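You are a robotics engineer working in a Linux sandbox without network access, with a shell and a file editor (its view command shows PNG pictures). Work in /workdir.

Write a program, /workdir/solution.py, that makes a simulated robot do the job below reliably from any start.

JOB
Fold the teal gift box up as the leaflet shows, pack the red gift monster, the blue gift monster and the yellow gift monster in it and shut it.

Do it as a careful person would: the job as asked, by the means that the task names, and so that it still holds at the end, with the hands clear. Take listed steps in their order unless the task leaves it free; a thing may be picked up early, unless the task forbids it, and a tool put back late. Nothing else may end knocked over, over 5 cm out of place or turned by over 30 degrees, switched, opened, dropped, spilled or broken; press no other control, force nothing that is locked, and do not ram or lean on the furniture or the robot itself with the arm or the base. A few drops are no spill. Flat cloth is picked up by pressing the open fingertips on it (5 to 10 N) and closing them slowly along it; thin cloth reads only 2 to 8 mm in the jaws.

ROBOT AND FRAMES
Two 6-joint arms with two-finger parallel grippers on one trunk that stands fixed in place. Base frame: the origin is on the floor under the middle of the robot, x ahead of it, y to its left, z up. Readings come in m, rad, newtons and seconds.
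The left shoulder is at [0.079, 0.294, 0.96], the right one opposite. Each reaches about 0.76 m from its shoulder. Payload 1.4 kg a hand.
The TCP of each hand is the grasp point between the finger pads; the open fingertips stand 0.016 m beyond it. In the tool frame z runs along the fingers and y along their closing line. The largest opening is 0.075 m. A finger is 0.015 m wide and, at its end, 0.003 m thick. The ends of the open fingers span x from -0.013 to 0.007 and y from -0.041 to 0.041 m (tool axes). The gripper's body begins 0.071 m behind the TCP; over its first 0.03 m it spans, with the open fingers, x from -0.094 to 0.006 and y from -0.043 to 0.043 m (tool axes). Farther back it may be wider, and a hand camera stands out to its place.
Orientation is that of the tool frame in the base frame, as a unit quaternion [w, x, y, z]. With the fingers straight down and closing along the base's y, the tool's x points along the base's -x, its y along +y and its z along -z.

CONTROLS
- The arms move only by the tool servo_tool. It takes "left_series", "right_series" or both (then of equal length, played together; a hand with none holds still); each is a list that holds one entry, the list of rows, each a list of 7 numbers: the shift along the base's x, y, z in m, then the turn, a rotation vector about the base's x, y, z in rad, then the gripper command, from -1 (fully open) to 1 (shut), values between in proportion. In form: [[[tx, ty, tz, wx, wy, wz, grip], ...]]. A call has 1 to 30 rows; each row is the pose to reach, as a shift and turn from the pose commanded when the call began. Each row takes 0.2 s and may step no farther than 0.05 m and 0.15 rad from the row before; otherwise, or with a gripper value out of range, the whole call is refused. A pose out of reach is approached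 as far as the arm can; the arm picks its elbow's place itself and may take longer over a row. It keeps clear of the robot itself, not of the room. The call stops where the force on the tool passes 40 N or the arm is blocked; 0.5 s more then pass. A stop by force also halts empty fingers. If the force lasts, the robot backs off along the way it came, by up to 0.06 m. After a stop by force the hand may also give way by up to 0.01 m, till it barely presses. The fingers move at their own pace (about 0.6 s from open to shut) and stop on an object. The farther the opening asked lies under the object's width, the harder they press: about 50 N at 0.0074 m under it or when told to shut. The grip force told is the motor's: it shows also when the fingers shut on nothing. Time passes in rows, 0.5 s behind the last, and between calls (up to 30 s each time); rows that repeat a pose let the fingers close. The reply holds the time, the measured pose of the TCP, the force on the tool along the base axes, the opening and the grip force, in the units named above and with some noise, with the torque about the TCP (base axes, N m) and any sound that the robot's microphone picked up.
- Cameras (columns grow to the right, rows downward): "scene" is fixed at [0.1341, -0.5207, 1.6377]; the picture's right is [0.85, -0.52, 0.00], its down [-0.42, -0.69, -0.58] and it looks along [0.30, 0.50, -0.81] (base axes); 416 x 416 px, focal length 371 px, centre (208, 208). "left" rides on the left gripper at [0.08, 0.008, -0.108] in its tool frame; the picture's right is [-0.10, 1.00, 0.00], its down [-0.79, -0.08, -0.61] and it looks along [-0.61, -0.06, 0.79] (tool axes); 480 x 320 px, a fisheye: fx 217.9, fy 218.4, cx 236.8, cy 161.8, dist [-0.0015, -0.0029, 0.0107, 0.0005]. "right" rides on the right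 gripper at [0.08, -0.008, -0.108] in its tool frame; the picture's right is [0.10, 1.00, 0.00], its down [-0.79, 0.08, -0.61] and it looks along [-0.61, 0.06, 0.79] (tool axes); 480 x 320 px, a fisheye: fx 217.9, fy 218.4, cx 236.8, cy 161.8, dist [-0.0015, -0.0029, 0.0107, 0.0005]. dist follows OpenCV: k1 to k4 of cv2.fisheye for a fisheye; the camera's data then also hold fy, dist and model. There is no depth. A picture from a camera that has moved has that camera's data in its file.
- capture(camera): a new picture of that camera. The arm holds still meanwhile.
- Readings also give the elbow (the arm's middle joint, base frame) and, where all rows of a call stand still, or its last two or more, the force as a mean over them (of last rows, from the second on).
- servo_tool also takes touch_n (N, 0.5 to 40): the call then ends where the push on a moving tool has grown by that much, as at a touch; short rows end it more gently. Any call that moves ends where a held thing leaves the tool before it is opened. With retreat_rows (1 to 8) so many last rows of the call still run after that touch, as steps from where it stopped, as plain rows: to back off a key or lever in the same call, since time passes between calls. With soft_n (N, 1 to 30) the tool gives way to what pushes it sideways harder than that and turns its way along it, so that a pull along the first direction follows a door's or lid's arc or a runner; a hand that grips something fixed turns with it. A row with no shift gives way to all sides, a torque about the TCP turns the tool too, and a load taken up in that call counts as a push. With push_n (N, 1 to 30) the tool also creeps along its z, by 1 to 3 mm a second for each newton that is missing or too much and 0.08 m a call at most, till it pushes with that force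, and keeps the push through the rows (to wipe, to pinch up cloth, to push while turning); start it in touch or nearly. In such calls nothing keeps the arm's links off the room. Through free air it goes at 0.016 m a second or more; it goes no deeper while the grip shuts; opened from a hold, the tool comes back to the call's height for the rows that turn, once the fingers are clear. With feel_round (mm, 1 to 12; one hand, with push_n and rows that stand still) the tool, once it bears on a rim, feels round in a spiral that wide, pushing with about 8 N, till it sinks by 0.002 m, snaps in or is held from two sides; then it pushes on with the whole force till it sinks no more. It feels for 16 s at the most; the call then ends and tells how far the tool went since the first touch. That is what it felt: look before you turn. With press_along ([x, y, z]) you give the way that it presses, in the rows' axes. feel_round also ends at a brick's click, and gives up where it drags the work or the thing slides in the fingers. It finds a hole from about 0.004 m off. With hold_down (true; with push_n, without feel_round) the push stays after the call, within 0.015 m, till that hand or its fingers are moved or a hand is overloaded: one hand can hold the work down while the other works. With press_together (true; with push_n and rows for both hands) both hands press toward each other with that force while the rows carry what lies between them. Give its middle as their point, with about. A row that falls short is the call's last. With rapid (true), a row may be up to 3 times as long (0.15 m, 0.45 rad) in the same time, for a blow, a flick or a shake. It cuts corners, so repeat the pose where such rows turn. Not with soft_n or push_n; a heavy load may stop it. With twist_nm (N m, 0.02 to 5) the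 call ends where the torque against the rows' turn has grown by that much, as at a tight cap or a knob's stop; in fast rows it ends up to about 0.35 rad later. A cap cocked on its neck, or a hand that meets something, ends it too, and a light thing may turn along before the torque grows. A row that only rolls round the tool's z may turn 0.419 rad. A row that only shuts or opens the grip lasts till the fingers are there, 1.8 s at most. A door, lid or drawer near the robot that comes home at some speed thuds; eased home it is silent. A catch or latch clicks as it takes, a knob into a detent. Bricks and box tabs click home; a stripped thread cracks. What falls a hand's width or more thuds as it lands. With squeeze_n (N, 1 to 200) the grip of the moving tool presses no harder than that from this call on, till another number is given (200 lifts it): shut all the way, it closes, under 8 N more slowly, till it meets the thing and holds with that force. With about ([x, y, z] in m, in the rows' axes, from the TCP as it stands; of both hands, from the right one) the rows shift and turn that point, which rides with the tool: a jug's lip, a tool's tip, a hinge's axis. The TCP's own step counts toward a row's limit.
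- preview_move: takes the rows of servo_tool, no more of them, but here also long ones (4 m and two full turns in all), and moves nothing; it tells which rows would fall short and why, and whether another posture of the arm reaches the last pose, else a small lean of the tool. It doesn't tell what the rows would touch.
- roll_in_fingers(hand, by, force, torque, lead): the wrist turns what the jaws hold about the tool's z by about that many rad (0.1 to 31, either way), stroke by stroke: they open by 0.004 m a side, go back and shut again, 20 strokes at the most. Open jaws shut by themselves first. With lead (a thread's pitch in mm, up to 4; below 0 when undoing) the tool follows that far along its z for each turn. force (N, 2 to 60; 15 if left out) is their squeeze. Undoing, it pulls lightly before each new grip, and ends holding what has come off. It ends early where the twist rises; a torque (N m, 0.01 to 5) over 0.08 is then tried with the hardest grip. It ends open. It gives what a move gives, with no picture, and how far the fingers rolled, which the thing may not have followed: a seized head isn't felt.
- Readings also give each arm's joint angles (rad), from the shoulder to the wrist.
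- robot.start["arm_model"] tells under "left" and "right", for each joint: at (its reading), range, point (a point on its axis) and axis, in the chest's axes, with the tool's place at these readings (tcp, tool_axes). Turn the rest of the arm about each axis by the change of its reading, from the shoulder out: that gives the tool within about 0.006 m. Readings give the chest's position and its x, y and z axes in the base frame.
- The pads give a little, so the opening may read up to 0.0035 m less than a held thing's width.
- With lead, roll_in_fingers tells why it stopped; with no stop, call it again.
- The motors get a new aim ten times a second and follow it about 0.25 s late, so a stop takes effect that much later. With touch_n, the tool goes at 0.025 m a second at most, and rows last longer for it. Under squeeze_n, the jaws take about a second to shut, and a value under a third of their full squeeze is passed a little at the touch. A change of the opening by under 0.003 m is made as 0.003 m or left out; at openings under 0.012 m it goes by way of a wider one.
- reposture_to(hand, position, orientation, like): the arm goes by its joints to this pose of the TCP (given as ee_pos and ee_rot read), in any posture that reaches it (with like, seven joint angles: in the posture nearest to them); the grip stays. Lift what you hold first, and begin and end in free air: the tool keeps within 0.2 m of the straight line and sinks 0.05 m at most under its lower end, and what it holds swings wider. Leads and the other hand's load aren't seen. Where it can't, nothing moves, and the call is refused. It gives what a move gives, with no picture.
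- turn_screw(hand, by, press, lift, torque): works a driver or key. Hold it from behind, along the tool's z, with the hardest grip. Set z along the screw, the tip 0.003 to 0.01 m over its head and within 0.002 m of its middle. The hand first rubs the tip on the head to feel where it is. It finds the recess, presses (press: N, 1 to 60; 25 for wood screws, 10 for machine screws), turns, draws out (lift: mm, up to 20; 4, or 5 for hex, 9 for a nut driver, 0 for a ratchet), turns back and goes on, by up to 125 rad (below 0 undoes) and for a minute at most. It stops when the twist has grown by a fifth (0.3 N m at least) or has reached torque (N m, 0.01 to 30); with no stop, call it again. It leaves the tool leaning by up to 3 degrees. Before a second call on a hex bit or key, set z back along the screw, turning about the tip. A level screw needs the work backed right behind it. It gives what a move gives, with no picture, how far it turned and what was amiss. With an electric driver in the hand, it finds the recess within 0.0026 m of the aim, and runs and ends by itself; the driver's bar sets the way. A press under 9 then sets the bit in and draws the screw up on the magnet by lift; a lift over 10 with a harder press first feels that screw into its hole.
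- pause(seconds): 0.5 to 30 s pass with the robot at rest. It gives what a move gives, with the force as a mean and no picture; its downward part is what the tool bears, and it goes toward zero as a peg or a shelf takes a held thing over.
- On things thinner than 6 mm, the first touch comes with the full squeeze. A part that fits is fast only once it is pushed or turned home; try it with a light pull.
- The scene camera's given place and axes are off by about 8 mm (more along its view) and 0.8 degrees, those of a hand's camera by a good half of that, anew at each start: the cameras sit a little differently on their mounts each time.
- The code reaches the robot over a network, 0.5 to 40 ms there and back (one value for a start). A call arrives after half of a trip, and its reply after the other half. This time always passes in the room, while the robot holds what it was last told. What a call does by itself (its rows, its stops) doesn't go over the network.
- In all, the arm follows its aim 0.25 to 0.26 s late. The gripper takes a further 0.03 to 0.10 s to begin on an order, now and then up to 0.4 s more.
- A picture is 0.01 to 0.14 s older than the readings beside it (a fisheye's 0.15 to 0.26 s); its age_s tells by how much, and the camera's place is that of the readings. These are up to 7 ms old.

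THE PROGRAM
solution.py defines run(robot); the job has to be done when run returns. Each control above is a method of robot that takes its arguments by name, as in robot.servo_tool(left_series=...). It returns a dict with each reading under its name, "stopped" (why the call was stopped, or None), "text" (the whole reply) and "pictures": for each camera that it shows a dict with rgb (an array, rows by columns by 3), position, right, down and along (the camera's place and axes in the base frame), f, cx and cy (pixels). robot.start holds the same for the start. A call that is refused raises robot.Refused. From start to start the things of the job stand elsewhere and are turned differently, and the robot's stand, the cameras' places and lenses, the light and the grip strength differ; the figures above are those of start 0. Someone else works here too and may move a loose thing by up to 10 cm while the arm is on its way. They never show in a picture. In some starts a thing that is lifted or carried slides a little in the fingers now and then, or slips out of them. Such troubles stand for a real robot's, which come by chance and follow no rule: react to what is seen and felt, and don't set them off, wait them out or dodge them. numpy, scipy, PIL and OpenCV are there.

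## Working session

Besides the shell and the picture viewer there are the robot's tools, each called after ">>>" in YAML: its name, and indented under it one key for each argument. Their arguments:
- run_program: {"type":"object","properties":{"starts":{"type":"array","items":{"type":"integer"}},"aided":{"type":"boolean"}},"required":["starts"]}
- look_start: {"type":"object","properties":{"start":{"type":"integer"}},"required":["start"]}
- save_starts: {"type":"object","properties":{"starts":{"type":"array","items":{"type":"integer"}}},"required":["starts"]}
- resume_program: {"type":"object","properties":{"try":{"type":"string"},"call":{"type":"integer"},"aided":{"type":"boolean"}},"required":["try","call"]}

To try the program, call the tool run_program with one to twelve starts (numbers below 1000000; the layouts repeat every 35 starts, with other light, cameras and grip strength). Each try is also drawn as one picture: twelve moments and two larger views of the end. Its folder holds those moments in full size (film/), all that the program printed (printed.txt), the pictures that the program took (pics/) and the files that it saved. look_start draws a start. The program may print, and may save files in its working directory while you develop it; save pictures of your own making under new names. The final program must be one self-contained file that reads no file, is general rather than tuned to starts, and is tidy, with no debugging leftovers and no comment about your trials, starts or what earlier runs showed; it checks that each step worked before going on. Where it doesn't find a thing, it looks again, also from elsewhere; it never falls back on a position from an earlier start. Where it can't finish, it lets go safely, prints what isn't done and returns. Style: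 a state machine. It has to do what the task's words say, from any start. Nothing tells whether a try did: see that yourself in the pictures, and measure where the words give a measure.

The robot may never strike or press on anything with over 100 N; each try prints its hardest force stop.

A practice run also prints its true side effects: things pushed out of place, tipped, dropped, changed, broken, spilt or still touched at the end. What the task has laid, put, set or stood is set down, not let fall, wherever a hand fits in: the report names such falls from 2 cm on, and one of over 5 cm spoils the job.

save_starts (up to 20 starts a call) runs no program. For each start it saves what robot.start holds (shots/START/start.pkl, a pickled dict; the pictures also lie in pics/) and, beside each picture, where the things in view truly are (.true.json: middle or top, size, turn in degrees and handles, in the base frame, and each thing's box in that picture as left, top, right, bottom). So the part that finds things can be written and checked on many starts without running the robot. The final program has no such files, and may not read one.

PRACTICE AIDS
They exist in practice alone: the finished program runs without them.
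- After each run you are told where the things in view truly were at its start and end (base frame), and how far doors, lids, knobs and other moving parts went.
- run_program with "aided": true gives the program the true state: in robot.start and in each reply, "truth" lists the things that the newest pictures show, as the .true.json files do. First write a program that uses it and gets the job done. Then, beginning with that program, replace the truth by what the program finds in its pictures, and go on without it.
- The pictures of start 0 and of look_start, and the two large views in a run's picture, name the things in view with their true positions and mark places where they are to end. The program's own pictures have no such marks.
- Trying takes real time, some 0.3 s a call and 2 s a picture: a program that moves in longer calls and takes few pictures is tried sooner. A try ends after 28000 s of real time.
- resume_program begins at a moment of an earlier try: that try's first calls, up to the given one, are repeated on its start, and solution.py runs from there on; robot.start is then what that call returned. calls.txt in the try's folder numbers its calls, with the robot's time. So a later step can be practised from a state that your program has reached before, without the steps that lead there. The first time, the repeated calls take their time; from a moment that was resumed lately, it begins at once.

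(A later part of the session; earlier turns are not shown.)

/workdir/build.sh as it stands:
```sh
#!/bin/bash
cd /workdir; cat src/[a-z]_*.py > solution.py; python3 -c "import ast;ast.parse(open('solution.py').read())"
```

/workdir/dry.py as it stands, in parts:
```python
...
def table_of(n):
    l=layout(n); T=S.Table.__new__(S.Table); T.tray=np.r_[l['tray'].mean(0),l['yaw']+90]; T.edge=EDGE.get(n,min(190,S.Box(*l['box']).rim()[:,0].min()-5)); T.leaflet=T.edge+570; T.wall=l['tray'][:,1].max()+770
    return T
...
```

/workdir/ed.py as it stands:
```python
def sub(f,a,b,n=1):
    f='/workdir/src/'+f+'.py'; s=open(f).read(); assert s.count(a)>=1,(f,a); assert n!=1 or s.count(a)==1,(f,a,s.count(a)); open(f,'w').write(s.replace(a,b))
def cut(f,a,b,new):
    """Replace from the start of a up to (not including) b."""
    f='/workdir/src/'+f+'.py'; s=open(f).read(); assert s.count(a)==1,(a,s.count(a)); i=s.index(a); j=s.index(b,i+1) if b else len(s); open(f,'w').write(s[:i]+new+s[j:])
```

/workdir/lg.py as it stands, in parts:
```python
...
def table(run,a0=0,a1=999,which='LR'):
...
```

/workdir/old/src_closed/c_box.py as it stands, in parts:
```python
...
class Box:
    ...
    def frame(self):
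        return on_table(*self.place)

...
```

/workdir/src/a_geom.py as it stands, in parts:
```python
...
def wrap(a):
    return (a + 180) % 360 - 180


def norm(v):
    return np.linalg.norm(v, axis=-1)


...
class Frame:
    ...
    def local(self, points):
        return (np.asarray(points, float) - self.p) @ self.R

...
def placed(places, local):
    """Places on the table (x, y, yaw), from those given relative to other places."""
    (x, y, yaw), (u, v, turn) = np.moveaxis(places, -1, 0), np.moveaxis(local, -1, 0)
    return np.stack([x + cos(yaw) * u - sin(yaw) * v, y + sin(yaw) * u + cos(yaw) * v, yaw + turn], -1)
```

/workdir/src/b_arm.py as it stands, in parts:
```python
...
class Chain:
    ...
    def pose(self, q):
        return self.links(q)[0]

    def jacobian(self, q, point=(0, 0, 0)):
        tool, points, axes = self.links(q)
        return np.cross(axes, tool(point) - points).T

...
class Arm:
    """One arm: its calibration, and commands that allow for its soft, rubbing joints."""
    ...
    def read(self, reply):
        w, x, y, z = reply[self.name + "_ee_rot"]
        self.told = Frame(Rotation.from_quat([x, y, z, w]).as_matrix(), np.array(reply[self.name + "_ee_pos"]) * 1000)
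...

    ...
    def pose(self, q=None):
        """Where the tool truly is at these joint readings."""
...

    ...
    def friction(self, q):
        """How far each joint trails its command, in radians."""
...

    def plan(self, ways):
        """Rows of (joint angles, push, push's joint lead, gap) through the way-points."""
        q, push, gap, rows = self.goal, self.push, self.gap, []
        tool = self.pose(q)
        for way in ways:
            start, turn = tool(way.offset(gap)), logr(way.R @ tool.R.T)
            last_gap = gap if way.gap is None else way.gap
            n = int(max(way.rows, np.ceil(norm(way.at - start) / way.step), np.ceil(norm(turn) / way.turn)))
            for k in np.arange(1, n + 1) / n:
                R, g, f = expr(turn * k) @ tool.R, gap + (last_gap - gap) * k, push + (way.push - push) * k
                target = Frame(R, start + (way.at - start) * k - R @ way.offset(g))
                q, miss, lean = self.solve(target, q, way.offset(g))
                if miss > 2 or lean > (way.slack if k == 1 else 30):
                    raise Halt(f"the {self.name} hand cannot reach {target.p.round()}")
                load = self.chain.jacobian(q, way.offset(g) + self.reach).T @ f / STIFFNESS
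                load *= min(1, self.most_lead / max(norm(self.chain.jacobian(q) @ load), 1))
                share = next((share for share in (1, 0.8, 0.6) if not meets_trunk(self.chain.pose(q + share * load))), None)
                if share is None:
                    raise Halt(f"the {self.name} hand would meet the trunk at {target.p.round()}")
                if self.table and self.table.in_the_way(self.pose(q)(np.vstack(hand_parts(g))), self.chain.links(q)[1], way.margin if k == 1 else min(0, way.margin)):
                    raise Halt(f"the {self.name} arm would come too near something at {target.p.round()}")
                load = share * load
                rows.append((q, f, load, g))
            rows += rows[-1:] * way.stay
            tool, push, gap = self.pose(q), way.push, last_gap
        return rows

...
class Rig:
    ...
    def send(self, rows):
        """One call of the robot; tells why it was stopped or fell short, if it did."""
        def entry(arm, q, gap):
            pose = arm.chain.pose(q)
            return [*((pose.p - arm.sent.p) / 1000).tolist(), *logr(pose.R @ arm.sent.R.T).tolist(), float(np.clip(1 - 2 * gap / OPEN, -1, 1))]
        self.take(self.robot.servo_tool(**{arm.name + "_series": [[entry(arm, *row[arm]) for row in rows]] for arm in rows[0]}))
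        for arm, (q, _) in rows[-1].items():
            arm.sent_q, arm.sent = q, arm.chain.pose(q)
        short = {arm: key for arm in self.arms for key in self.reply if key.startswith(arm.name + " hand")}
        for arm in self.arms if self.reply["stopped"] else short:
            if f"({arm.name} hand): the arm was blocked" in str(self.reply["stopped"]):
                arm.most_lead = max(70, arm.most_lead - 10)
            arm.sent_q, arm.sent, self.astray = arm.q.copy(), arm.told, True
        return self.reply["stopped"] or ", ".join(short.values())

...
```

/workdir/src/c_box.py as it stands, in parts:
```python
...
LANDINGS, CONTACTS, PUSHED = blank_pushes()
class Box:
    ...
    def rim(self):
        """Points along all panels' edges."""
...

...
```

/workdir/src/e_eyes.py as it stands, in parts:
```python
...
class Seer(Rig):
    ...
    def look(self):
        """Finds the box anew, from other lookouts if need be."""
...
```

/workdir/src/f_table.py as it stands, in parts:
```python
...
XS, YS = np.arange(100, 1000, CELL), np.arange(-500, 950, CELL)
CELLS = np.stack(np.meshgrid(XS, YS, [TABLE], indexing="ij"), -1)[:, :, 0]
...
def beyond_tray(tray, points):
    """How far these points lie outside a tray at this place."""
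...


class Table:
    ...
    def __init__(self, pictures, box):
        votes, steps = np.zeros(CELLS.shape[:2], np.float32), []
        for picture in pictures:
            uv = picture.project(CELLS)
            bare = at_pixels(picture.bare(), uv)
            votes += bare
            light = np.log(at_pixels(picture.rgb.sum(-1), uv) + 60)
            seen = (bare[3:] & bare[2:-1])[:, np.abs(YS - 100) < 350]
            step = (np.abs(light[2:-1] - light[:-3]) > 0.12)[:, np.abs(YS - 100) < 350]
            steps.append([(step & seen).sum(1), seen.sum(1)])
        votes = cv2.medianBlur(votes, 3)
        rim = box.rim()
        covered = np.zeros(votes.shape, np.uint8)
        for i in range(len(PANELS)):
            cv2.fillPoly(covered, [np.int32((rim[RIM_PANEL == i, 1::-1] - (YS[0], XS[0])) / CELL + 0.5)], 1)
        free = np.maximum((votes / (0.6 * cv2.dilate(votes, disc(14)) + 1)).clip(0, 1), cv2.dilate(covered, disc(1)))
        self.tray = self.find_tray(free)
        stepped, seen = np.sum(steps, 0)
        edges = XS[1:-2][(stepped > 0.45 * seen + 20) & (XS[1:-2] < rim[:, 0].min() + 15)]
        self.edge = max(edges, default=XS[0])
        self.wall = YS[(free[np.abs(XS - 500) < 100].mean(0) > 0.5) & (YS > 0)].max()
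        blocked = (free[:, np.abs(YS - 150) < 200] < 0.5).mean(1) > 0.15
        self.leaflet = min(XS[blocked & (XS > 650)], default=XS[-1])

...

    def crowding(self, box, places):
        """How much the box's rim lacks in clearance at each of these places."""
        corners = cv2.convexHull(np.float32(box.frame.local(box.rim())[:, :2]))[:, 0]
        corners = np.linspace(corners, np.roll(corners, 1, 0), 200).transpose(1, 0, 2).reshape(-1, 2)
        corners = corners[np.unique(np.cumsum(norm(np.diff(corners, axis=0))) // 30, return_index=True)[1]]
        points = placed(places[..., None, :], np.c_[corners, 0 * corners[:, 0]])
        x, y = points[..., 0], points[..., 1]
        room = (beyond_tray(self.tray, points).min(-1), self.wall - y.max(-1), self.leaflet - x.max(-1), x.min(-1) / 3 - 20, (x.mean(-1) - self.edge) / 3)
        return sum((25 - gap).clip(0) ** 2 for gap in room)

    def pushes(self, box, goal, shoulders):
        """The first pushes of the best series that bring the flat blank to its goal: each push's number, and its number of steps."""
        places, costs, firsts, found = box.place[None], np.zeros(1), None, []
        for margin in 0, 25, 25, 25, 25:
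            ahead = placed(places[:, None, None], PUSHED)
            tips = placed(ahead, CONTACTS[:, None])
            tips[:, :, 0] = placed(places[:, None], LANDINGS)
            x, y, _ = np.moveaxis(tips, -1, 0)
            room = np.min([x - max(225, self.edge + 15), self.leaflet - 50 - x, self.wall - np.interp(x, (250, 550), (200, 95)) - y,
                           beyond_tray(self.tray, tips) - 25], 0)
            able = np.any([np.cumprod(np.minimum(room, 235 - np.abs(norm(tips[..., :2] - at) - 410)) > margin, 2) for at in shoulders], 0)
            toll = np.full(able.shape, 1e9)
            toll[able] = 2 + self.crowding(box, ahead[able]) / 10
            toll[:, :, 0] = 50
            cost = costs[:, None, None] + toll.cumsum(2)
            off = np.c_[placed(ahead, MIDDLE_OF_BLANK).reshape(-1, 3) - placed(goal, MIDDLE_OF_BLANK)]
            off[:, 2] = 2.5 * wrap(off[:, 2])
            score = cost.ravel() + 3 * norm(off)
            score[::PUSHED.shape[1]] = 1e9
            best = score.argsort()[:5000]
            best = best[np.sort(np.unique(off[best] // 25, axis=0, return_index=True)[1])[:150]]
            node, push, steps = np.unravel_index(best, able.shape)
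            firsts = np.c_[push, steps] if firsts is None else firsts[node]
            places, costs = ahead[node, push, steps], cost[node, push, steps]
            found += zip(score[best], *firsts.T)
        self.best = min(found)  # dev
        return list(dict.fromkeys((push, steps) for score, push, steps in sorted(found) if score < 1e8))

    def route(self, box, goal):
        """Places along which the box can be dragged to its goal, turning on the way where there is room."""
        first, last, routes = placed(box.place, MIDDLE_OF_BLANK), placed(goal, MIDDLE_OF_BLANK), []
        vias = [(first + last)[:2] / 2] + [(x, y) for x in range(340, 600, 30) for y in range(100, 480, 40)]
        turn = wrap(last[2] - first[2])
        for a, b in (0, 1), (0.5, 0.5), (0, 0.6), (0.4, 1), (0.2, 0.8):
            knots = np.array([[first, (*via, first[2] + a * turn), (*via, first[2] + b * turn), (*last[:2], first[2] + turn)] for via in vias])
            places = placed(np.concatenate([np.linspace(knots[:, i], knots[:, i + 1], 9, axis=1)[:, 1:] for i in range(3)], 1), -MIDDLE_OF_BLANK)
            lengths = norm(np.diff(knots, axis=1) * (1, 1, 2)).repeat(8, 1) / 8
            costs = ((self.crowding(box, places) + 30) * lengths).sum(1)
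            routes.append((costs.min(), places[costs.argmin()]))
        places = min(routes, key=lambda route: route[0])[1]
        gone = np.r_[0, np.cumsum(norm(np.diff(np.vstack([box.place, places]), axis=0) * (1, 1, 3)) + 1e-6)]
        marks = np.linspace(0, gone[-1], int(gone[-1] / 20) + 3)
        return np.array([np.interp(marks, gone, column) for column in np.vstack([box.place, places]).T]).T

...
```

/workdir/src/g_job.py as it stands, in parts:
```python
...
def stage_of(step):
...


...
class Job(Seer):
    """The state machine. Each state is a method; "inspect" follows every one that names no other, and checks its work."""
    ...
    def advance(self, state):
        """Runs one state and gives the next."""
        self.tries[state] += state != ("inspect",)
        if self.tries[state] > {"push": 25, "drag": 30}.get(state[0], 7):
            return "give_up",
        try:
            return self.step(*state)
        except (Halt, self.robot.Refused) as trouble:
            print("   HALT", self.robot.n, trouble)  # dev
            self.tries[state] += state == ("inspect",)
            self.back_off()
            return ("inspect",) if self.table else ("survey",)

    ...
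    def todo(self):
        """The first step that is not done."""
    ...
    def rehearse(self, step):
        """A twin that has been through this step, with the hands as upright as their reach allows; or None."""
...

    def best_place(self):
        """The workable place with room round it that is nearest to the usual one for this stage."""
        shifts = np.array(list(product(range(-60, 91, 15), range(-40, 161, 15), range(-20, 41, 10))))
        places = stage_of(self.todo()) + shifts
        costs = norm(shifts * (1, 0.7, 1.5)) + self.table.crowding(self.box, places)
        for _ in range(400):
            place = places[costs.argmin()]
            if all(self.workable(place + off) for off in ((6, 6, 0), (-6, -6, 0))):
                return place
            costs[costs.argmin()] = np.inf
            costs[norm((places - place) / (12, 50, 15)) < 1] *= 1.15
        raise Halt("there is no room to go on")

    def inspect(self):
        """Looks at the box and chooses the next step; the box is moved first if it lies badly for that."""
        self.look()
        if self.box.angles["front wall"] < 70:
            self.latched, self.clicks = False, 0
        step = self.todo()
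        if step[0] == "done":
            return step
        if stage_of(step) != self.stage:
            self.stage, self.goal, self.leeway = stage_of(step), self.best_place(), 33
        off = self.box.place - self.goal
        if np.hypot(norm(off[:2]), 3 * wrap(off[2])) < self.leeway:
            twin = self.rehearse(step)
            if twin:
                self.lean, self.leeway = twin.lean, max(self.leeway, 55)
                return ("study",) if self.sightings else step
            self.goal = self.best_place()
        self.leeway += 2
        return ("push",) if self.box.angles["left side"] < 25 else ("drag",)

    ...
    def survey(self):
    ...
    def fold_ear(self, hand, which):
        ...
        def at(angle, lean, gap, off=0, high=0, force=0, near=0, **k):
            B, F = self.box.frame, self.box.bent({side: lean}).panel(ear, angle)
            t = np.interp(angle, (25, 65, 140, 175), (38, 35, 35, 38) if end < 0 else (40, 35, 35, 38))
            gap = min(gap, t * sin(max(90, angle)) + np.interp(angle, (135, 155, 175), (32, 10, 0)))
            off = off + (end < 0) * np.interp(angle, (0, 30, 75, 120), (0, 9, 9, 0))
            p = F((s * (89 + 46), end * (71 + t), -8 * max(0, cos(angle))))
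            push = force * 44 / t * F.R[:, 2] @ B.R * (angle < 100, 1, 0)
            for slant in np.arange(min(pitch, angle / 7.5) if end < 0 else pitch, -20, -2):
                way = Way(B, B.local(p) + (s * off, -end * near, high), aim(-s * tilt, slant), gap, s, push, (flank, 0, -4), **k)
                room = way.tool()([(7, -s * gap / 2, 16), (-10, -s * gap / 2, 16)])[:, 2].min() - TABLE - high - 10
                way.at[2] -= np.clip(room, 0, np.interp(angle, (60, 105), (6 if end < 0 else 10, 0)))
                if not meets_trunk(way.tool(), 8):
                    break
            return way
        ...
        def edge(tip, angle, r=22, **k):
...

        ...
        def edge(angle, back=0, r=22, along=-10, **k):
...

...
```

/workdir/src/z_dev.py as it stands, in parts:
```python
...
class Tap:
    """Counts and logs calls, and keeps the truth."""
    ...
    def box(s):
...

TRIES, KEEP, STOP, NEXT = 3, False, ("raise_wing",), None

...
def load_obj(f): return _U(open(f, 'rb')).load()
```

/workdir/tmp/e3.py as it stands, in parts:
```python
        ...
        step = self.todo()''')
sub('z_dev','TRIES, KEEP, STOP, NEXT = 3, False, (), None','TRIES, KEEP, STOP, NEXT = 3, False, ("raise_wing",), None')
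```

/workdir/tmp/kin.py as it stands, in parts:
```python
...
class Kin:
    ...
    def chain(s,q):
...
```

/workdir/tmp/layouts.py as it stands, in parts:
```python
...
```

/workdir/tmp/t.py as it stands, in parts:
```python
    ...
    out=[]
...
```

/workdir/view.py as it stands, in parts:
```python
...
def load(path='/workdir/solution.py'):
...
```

View /workdir/tmp/a.png

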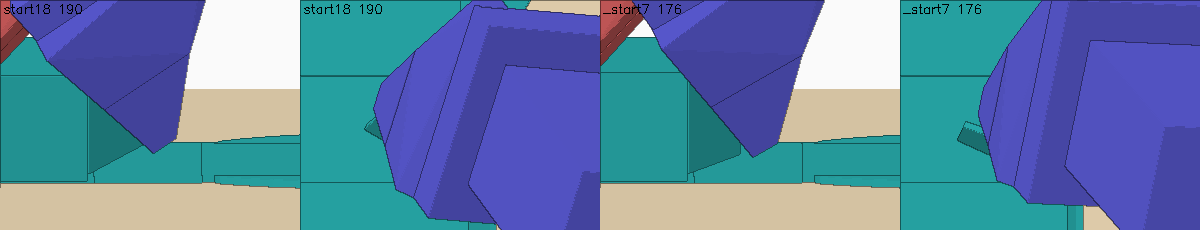

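```bash
cd /workdir/tmp; python3 at.py 085_start0:246,267 40 0 50 1.1 0:5 90:5 2>&1 | tail -2; grep -E "^(26[4-7]|24[3-6]) " ../runs/085_start0/out.txt | cut -c1-200; python3 - <<'E'
import pickle
log=pickle.load(open('/workdir/runs/085_start0/log.pkl','rb'))
for e in log:
    if e['n'] in (216,246,267): print(e['r']['text'][:420].replace('\n',' | ')); print(e['r']['right_joint angles'],e['r']['right_elbow'],e['r']['right_wrist_force'])
E
```

```text
245 READY [ 1.  11.7  1.2] 85537 1171 LS:93/88 RFE:67/92 RBE:98/91 | 
266 READY [0.2 9.8 1.4] 88833 306 LS:93/88 RS:89/85 RFE:67/92 RBE:97/91 | 
267 ready: L tip(-29 -146 14) err(-3 -5 -2) F(0 0 1) g75.0 R tip(13 33 5) err(0 -2 2) F(-0 0 -9) g0.0 | box [441 143 741] -86 t0 FW=10 LS=88 LFE=92 LBE=91 RS=85 RFE=92 RBE=91
time: 358.5 | left_ee_pos: [0.357, 0.218, 0.7691] | left_ee_rot: [0.086, 0.701, 0.699, -0.113] | left_wrist_force: [-0.6, -0.1, 0.4] | left_wrist_torque: [0.01, -0.03, 0.02] | left_opening: 0.075 | left_finger_force: 0.1 | left_joint angles: [0.251, 0.456, 0.0, 2.162, 0.49, 1.288, -1.318] | left_elbow: [0.1918, 0.2659, 1.1971] | right_ee_pos: [0.5401, 0.1623, 0.7547] | right_ee_rot: [0.321, -0.206, 0.897, 0.224] | right_wrist_force: [1.8,
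[0.728, 1.375, 0.0, 0.679, 0.288, 1.492, 0.309] [0.268, -0.115, 1.0111] [1.8, 2.5, 1.7]
time: 415.1 | left_ee_pos: [0.3538, 0.2121, 0.7716] | left_ee_rot: [0.086, 0.685, 0.715, -0.11] | left_wrist_force: [1.2, 0.0, 0.2] | left_wrist_torque: [-0.03, 0.03, -0.03] | left_opening: 0.075 | left_finger_force: 0.0 | left_joint angles: [0.274, 0.442, 0.0, 2.173, 0.476, 1.295, -1.248] | left_elbow: [0.188, 0.264, 1.1989] | right_ee_pos: [0.5402, 0.1629, 0.7545] | right_ee_rot: [0.313, -0.223, 0.894, 0.23] | right_wrist_force: [3.1, 2
[0.721, 1.4, 0.0, 0.625, 0.326, 1.457, 0.278] [0.2701, -0.1149, 1.0049] [3.1, 2.3, 1.5]
time: 445.7 | left_ee_pos: [0.2871, 0.1601, 0.7663] | left_ee_rot: [0.082, 0.655, 0.744, -0.105] | left_wrist_force: [-0.5, -0.1, 2.9] | left_wrist_torque: [0.01, 0.05, 0.04] | left_opening: 0.075 | left_finger_force: 0.1 | left_joint angles: [0.531, 0.337, 0.0, 2.375, 0.305, 1.335, -0.899] | left_elbow: [0.1519, 0.246, 1.2092] | right_ee_pos: [0.4715, 0.118, 0.7535] | right_ee_rot: [0.189, -0.302, 0.896, 0.266] | right_wrist_force: [-1.2
[0.686, 1.164, 0.0, 1.037, 0.365, 1.218, 0.141] [0.263, -0.134, 1.064] [-1.2, -2.3, 16.4]
```

```bash
cd /workdir; cat > tmp/lead3.py <<'E'
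import sys,pickle,glob,numpy as np
sys.path.insert(0,'/workdir'); import solution as S
np.set_printoptions(precision=1,suppress=True,linewidth=200)
start=pickle.load(open('/workdir/shots/0/start.pkl','rb'))
A=S.Arm('right',start); rows=[]
for d in sorted(glob.glob('/workdir/runs/08[245]_*')):
    log=pickle.load(open(d+'/log.pkl','rb')); lim=100 if '085_' in d else 115; prev=0
    for a in log:
        if a['call']!='servo_tool' or not a['arms']: continue
        r=a['arms']['right']; f=r['push']; q=r['goal']; bl='blocked' in str(a['r']['stopped'])
        if f[2]<-7 and prev>-1:
            load=A.chain.jacobian(q,(0,0,12)).T@f/S.STIFFNESS; load*=min(1,lim/S.norm(A.chain.jacobian(q)@load))
            c=q+load+r['sense']*A.friction(q); P,Q=A.chain.pose(c),A.chain.pose(q)
            rows.append((round(np.degrees(c[1]),1),'BLOCK' if bl else 'ok',d[-9:],a['n'],a['tag'][:14],round(S.norm(P.p-Q.p)),np.degrees(c-q),np.degrees(c)))
        prev=f[2]
        if bl and '085_' in d: lim-=10
    del log
for r in sorted(rows,key=lambda r:r[0])[-20:]: print(*r)
print(np.degrees(A.chain.high))
E
python3 tmp/lead3.py
```

```text
78.7 ok 85_start0 128 fold_ear left  127 [ 0.2  7.3  3.7  5.9  5.1 -0.8] [42.9 78.7 56.3 28.9 80.9 52.3]
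78.9 ok 84_start7 172 front_wall 134 [ 0.2  7.7  4.1  6.4  3.7 -1.4] [35.4 78.9 53.4 28.  68.9  2.8]
79.4 ok 2_start26 155 fold_ear left  86 [-0.2  6.5  3.1 -2.   6.4 -2.6] [33.3 79.4 49.8 50.6 58.8 -6.6]
79.6 ok 84_start0 121 fold_ear left  117 [-0.2  7.3  3.8  3.8  5.6 -1.6] [36.6 79.6 53.6 34.3 71.1 34.1]
79.7 BLOCK 4_start18 135 fold_ear left  143 [ 0.2  7.7  4.   7.4  4.9 -2.6] [50.  79.7 55.1 27.4 82.3 52.9]
79.9 ok 2_start26 168 fold_ear left  86 [ 0.1  6.6  3.1 -1.9  6.5 -1.9] [33.9 79.9 48.7 50.8 58.9 -5.3]
79.9 BLOCK 4_start18 119 fold_ear left  142 [ 0.1  7.7  4.   7.4  3.7 -1.9] [49.7 79.9 54.8 27.6 81.  53.4]
80.6 ok 85_start7 205 front_wall 129 [ 0.2  7.4  3.9  6.   3.8 -0.9] [35.1 80.6 49.3 29.5 68.7  3.2]
80.9 ok 84_start0 133 fold_ear left  118 [-0.1  7.3  3.8  3.8  5.5 -1.9] [36.7 80.9 51.2 35.6 70.9 33.8]
81.0 BLOCK 4_start18 151 fold_ear left  143 [ 0.2  7.7  4.   7.4  4.7 -2.6] [50.2 81.  52.4 28.7 82.3 53. ]
81.5 ok 85_start0 140 fold_ear left  128 [ 0.1  7.3  3.7  5.7  5.1 -0.8] [42.6 81.5 50.7 31.8 80.5 51.7]
81.8 ok 84_start3 233 press_wing lef 95 [ 0.2  5.9  3.   2.8  3.9 -0.2] [32.2 81.8 44.1 37.  78.1 40.7]
83.0 ok 2_start22 253 press_wing lef 94 [ 0.2  5.9  3.   2.7  3.7 -0.8] [33.6 83.  41.5 39.3 77.7 42.3]
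83.2 BLOCK 84_start0 192 front_wall 144 [ 0.2  7.8  4.1  7.4  3.  -1.4] [39.  83.2 48.  28.8 83.7 15.6]
84.0 BLOCK 84_start0 244 front_wall 144 [ 0.2  7.9  4.2  7.3  3.3 -1. ] [37.9 84.  46.5 29.8 82.3 14.1]
84.5 ok 84_start9 217 press_wing lef 100 [ 0.1  6.   3.1  3.4  3.2 -1.1] [34.1 84.5 38.  38.8 79.1 44.3]
85.5 BLOCK 84_start0 204 front_wall 144 [ 0.2  7.9  4.1  7.3  3.  -0.8] [39.1 85.5 43.4 31.1 83.8 16.3]
85.5 BLOCK 85_start0 216 front_wall 126 [ 0.2  7.   3.   6.5  1.9 -0.8] [42.  85.5 41.9 26.3 87.7 17. ]
86.0 BLOCK 85_start0 246 front_wall 116 [ 0.2  6.5  2.7  5.7  2.  -0.8] [41.7 86.  39.7 26.7 85.8 15.1]
90.4 ok 2_start12 202 press_wing lef 93 [ 0.2  6.2  1.   4.2  3.2 -1.3] [34.9 90.4 29.1 34.3 74.2 39.2]
[173. 118. 175.  88. 178. 118.]
```

```bash
cd /workdir; cat dry.py | head -50; python3 - <<'E'
import glob,re,sys
sys.path.insert(0,'/workdir')
from dry import *
for f in sorted(glob.glob('runs/0[78]*/out.txt')):
    m=re.search(r"table \{'tray': array\(\[(.*?)\]\), 'edge': np.int64\((\d+)\), 'wall': np.int64\((\d+)\), 'leaflet': np.int64\((\d+)\)",open(f).read())
    if m:
        n=int(f.split('start')[1].split('/')[0]); t=table_of(n%35)
        print(f[5:16],m[1].replace(' ',''),np.round(t.tray).tolist(),'e',m[2],t.edge,'w',m[3],round(t.wall),'l',m[4],t.leaflet)
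E
```

```text
"""Dry run of the whole machine: ideal arms, every step works."""
import sys,os,io,contextlib; sys.path[:0]=['/workdir','/workdir/tmp']
from view import *
from layouts import layout
from scipy.spatial import cKDTree
from functools import lru_cache
def skin(P,d=9):
    h=ConvexHull(P); out=[]
    for a,b,c in P[h.simplices]:
        n=int(max(S.norm(a-b),S.norm(a-c),S.norm(b-c))/d)+1
        out+=[a+(b-a)*i/n+(c-a)*j/n for i in range(n+1) for j in range(n+1-i)]
    out=np.array(out); return out[np.unique(np.round(out/6),axis=0,return_index=True)[1]]
@lru_cache(None)
def hand_pts(g): return np.vstack([skin(p) for p in hand_parts(g)])
def flat(poly):
    p=np.array(poly,np.float32); G=np.stack(np.meshgrid(*[np.linspace(a,b,int((b-a)/6)+2) for a,b in zip(p.min(0),p.max(0))]),-1).reshape(-1,2)
    G=G[[cv2.pointPolygonTest(p,(float(x),float(y)),True)>-0.5 for x,y in G]]; return np.c_[G,np.full(len(G),1.5)]
FL={n:flat(p[3]) for n,p in S.PANELS.items()}
EDGE={0:335,7:325,9:155,15:180,23:240,26:110,33:240,6:250,17:250,27:250}
class Fake:
    Refused=Exception
    def __init__(s,n): s.start=start(n); s.frames=[]; s.rows=0; s.near={}
    def capture(s,**k): return {}
    def state(s): return ''
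def table_of(n):
    l=layout(n); T=S.Table.__new__(S.Table); T.tray=np.r_[l['tray'].mean(0),l['yaw']+90]; T.edge=EDGE.get(n,min(190,S.Box(*l['box']).rim()[:,0].min()-5)); T.leaflet=T.edge+570; T.wall=l['tray'][:,1].max()+770
    return T
def dry(n,first=None,box=None,setup=None,until=None,check=True,jitter=(0,0,0)):
    f=Fake(n); job=S.Job(f); l=layout(n); f.job=job; job.box=job.hoped=box or S.Box(*l['box']); job.table=table_of(n); job.left.room=job.table.wall-110
    job.sightings=[] if first else [[job.box]]; f.transit=False; f.state='start'; job.clicks=2; f.M=l['M'].copy(); f.log=[]
    def near(k,d):
        if d<f.near.get(k,(1e9,))[0]: f.near[k]=(round(d),f.state,f.frames[-1][0] if f.frames else '')
    def send(rows):
        for a,p in rows[-1].items(): a.sent_q=p[0]; a.sent=a.chain.pose(p[0]); a.q=a.goal.copy(); a.before=a.q; a.opening=max(a.gap,2)
        f.rows+=len(rows)+2.5; job.reply=f.start|dict(stopped=None,right_finger_force=12); return len(rows)
    def rep(tag,*a,**k): f.frames.append((tag,[(a.pose(),a.gap) for a in job.arms],job.box,[a.chain.links(a.q)[1][[1,2,3,4,5]] for a in job.arms],f.state))
    def plans(paths,old=job.plans):
        st=old(paths)
        if not check: return st
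        tree=cKDTree(np.vstack([f.transit.panel(k)(p) for k,p in FL.items()])) if f.transit else None
        for i,step in enumerate(st):
            H=[(a.pose(step[a][0]),step[a][3]) if a in step else (a.pose(a.goal),a.gap) for a in job.arms]; P=[F(hand_pts(round(g/15)*15)) for F,g in H]
            if S.norm(H[0][0].p-H[1][0].p)<300: near('hands',cKDTree(P[0][::2]).query(P[1][::2],distance_upper_bound=60)[0].min())
            for a,p in zip(job.arms,P):
                if a not in step: continue
                if tree and i>0: near('box '+f.state.split()[0]+f.kind,tree.query(p,distance_upper_bound=40)[0].min())
                if not f.state.startswith('pack') and len(f.M): near('toy',(S.norm((np.abs(p[:,None]-f.M)-(15,15,8)).clip(0))-10).min())
                near('leaflet',job.table.leaflet-(p[:,0]-0.3*(p[:,2]-740)).max()); near('wall',job.table.wall-max(p[:,1].max(),a.chain.links(step[a][0])[1][:,1].max()+50))
        return st
    def look():
072_start13 590.,-245.,-75. [593.0, -236.0, -76.0] e 160 190 w 655 668 l 860 760
073_start13 590.,-245.,-75. [593.0, -236.0, -76.0] e 160 190 w 655 668 l 860 760
073_start2/ 305.,-200.,24. [299.0, -194.0, 21.0] e 160 155.49652309637924 w 720 672 l 720 725.4965230963792
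077_start2/ 305.,-200.,24. [299.0, -194.0, 21.0] e 160 155.49652309637924 w 720 672 l 720 725.4965230963792
077_start4/ 410.,-185.,-36. [409.0, -175.0, 147.0] e 195 185.35251451074964 w 775 709 l 750 755.3525145107496
078_start10 475.,-230.,12. [478.0, -210.0, 13.0] e 195 190 w 715 642 l 775 760
078_start13 590.,-245.,-75. [593.0, -236.0, -76.0] e 155 190 w 655 668 l 860 760
078_start22 360.,-170.,-36. [347.0, -163.0, -36.0] e 200 172.49912360427757 w 705 725 l 765 742.4991236042775
078_start4/ 410.,-190.,-36. [409.0, -175.0, 147.0] e 195 185.35251451074964 w 765 709 l 750 755.3525145107496
079_start18 500.,-70.,36. [487.0, -52.0, 39.0] e 190 190 w 865 839 l 770 760
079_start22 360.,-170.,-36. [347.0, -163.0, -36.0] e 200 172.49912360427757 w 710 725 l 765 742.4991236042775
079_start26 280.,-210.,-63. [283.0, -203.0, 117.0] e 100 110 w 745 703 l 675 680
079_start29 495.,-215.,81. [489.0, -211.0, 260.0] e 240 190 w 705 692 l 800 760
079_start4/ 410.,-190.,-36. [409.0, -175.0, 147.0] e 195 185.35251451074964 w 765 709 l 750 755.3525145107496
079_start7/ 495.,-185.,87. [509.0, -177.0, 267.0] e 325 325 w 765 721 l 880 895
081_start18 500.,-70.,36. [487.0, -52.0, 39.0] e 190 190 w 860 839 l 770 760
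081_start22 355.,-170.,-36. [347.0, -163.0, -36.0] e 200 172.49912360427757 w 705 725 l 765 742.4991236042775
081_start26 280.,-210.,-63. [283.0, -203.0, 117.0] e 100 110 w 740 703 l 675 680
081_start29 495.,-210.,81. [489.0, -211.0, 260.0] e 240 190 w 705 692 l 800 760
081_start4/ 410.,-190.,-36. [409.0, -175.0, 147.0] e 195 185.35251451074964 w 765 709 l 750 755.3525145107496
081_start7/ 500.,-180.,87. [509.0, -177.0, 267.0] e 325 325 w 760 721 l 880 895
082_start1/ 325.,-180.,39. [344.0, -170.0, 36.0] e 160 165.7068370170163 w 715 718 l 695 735.7068370170164
082_start12 490.,-110.,9. [496.0, -111.0, 187.0] e 225 190 w 775 729 l 775 760
082_start18 500.,-70.,36. [487.0, -52.0, 39.0] e 195 190 w 865 839 l 770 760
082_start22 360.,-170.,-36. [347.0, -163.0, -36.0] e 200 172.49912360427757 w 710 725 l 765 742.4991236042775
082_start26 280.,-210.,-63. [283.0, -203.0, 117.0] e 100 110 w 745 703 l 675 680
082_start7/ 495.,-185.,87. [509.0, -177.0, 267.0] e 325 325 w 760 721 l 880 895
084_start0/ 515.,-85.,21. [511.0, -91.0, 201.0] e 340 335 w 785 775 l 905 905
084_start18 500.,-70.,36. [487.0, -52.0, 39.0] e 190 190 w 860 839 l 770 760
084_start26 280.,-210.,-63. [283.0, -203.0, 117.0] e 100 110 w 740 703 l 680 680
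084_start3/ 520.,-195.,-45. [520.0, -199.0, -43.0] e 235 190 w 725 696 l 790 760
084_start7/ 495.,-185.,87. [509.0, -177.0, 267.0] e 325 325 w 760 721 l 880 895
084_start9/ 255.,-140.,-66. [261.0, -130.0, 115.0] e 155 155 w 760 777 l 705 725
085_start0/ 515.,-85.,21. [511.0, -91.0, 201.0] e 340 335 w 780 775 l 905 905
085_start14 400.,-145.,12. [407.0, -136.0, 193.0] e 230 190 w 815 716 l 805 760
085_start18 500.,-70.,36. [487.0, -52.0, 39.0] e 190 190 w 860 839 l 770 760
085_start26 280.,-210.,-63. [283.0, -203.0, 117.0] e 100 110 w 740 703 l 675 680
085_start31 585.,-100.,51. [596.0, -117.0, 229.0] e 270 190 w 785 783 l 655 760
085_start7/ 500.,-180.,87. [509.0, -177.0, 267.0] e 325 325 w 760 721 l 880 895
```

```bash
cd /workdir; cat > tmp/e5.py <<'E'
import sys; sys.path.insert(0,'/workdir')
from ed import *
sub('f_table','''        blocked = (free[:, np.abs(YS - 150) < 200] < 0.5).mean(1) > 0.15
''','''        if self.tray is not None:
            free[beyond_tray(self.tray, CELLS) < 40] = 1
        blocked = (free[:, np.abs(YS - 150) < 200] < 0.5).mean(1) > 0.15
''')
cut('f_table','''    def crowding(self, box, places):''','''    def pushes(''','''    def gaps(self, box, places):
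        """The room that the box has at each of these places: to the tray, the wall, the leaflet, the robot and the table's edge."""
        corners = cv2.convexHull(np.float32(box.frame.local(box.rim())[:, :2]))[:, 0]
        corners = np.linspace(corners, np.roll(corners, 1, 0), 200).transpose(1, 0, 2).reshape(-1, 2)
        corners = corners[np.unique(np.cumsum(norm(np.diff(corners, axis=0))) // 30, return_index=True)[1]]
        points = placed(places[..., None, :], np.c_[corners, 0 * corners[:, 0]])
        x, y = points[..., 0], points[..., 1]
        return beyond_tray(self.tray, points).min(-1), self.wall - y.max(-1), self.leaflet - x.max(-1), x.min(-1) / 3 - 20, (x.mean(-1) - self.edge) / 3

    def crowding(self, box, places, on_the_way=False):
        """How much the box lacks in room at each of these places; on its way it needs no more than it has now."""
        had = self.gaps(box, box.place) if on_the_way else [25] * 5
        return sum(((25 - gap).clip(0) ** 2 - max(0, 25 - now) ** 2).clip(0) for gap, now in zip(self.gaps(box, places), had))

''')
sub('f_table','self.crowding(box, ahead[able]) / 10','self.crowding(box, ahead[able], True) / 10')
sub('f_table','(self.crowding(box, places) + 30)','(self.crowding(box, places, True) + 30)')
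sub('g_job','''        costs = norm(shifts * (1, 0.7, 1.5)) + self.table.crowding(self.box, places)
''','''        stretch = (norm(places[:, :2] - self.right.shoulder) - 570).clip(0)
        costs = norm(shifts * (1, 0.7, 1.5)) + 2 * stretch + self.table.crowding(self.box, places)
''')
sub('b_arm','load *= min(1, self.most_lead / max(','load *= min(1, self.most_lead * np.interp(q[2], (0.66, 0.84), (0.72, 1)) / max(')
sub('b_arm','arm.most_lead - 10','arm.most_lead - 15')
sub('g_job','(38, 35, 35, 38) if end < 0 else (40, 35, 35, 38))','(38, 35, 35, 38) if end < 0 else (39, 32, 34, 38))')
sub('g_job','''* (angle < 100, 1, 0)
''','''* (angle < 100, 1, 0) - (0, 0, (pitch > 30 and 40 < angle < 140) * 0.4)
''')
E
python3 tmp/e5.py; sh build.sh; cat > tmp/tab.py <<'E'
"""tab.py run: the table estimate, from the survey's pictures"""
import sys,glob,pickle; sys.path.insert(0,'/workdir'); import solution as S
for r in sys.argv[1:]:
    job,state,n,truth=S.load_obj(sorted(glob.glob(f'/workdir/runs/{r}/ck_*'),key=lambda f:int(f.split('ck_')[1].split('_')[0]))[0]); print(n,vars(job.table))
E
cat > tmp/re31.py <<'E'
import sys,pickle; sys.path.insert(0,'/workdir'); import solution as S
class Rep:
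    Refused=KeyError
    def __init__(s,d):
        s.log=pickle.load(open(d+'/log.pkl','rb')); s.i=0; s.start=pickle.load(open(f'/workdir/shots/{d.split("start")[1]}/start.pkl','rb'))
    def __getattr__(s,name):
        def call(**k):
            e=s.log[s.i]; s.i+=1; assert e['call']==name,(e['call'],name); return e['r']|dict(pictures=e['pics'])
        return call
tap=S.Tap(Rep('/workdir/runs/085_start31')); job=S.Job(tap); tap.job=job; job.survey(); job.look(); job.stage=S.stage_of(job.todo()); job.goal=job.best_place(); print(job.goal)
p=job.table.pushes(job.box,job.goal,[a.shoulder for a in job.arms]); print([(S.CONTACTS[a].tolist(),S.PUSHED[a,b].round().tolist()) for a,b in p[:3]])
E
python3 tmp/re31.py 2>&1 | cut -c1-250 | tail -5; cd tmp; python3 t.py 18 0 7
```

```text
 16 SIGHT [477.586 174.866 -64.21 ] 131835 0 
table {'tray': array([ 585., -100.,   51.]), 'edge': np.int64(270), 'wall': np.int64(785), 'leaflet': np.int64(820)}
 19 LOOK [458.556 191.73  -61.241] 132985 0 
[413 130 -63]
[([-86, 263, 0], [28.0, -68.0, 3.0]), ([-86, 263, 0], [29.0, -67.0, -9.0]), ([-86, 263, 0], [25.0, -56.0, -7.0])]
18 190 [368, 220, -83] 20s [383, 175, -74] 9s [340, 155, -70] 1s [295, 190, -80] 4s [400, 130, -10] 4s
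0 335 [428, 160, -83] 14s [473, 130, -84] 2s [385, 125, -80] 1s [385, 190, -100] 5s [430, 70, 0] 1s
7 325 [428, 130, -83] 2s [473, 85, -84] 1s [370, 125, -90] 2s [400, 100, -80] 10s [430, 70, 0] 3s
```

```bash
cd /workdir; cat > tmp/e6.py <<'E'
import sys; sys.path.insert(0,'/workdir')
from ed import *
sub('g_job','''    def best_place(self):
        """The workable place with room round it that is nearest to the usual one for this stage."""''','''    def best_place(self, elsewhere=False):
        """The workable place with room round it that is nearest to the usual one for this stage."""''')
sub('g_job','''        for _ in range(400):
''','''        costs += 150 * elsewhere * (norm((places - self.box.place) * (1, 1, 3)) < 45)
        for _ in range(400):
''')
cut('g_job','''        off = self.box.place - self.goal
''','''            twin = self.rehearse(step)''','''        if self.tries[step] in (2, 4) and self.box.angles["back wall"] < 22:    # a step that keeps failing is tried at another place
            self.tries[step] += 1
            self.goal, self.leeway = self.best_place(elsewhere=True), 25
        off = self.box.place - self.goal
        if np.hypot(norm(off[:2]), 3 * wrap(off[2])) < self.leeway or self.box.angles["back wall"] + self.box.angles["lid"] > 70:
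''')
sub('g_job','.get(state[0], 7)','.get(state[0], 8)')
sub('z_dev','TRIES, KEEP, STOP, NEXT = 3, False, ("raise_wing",), None','TRIES, KEEP, STOP, NEXT = 3, False, (), None')
E
python3 tmp/e6.py; sh build.sh; python3 -c "import solution"
```

```text
(no output)
```

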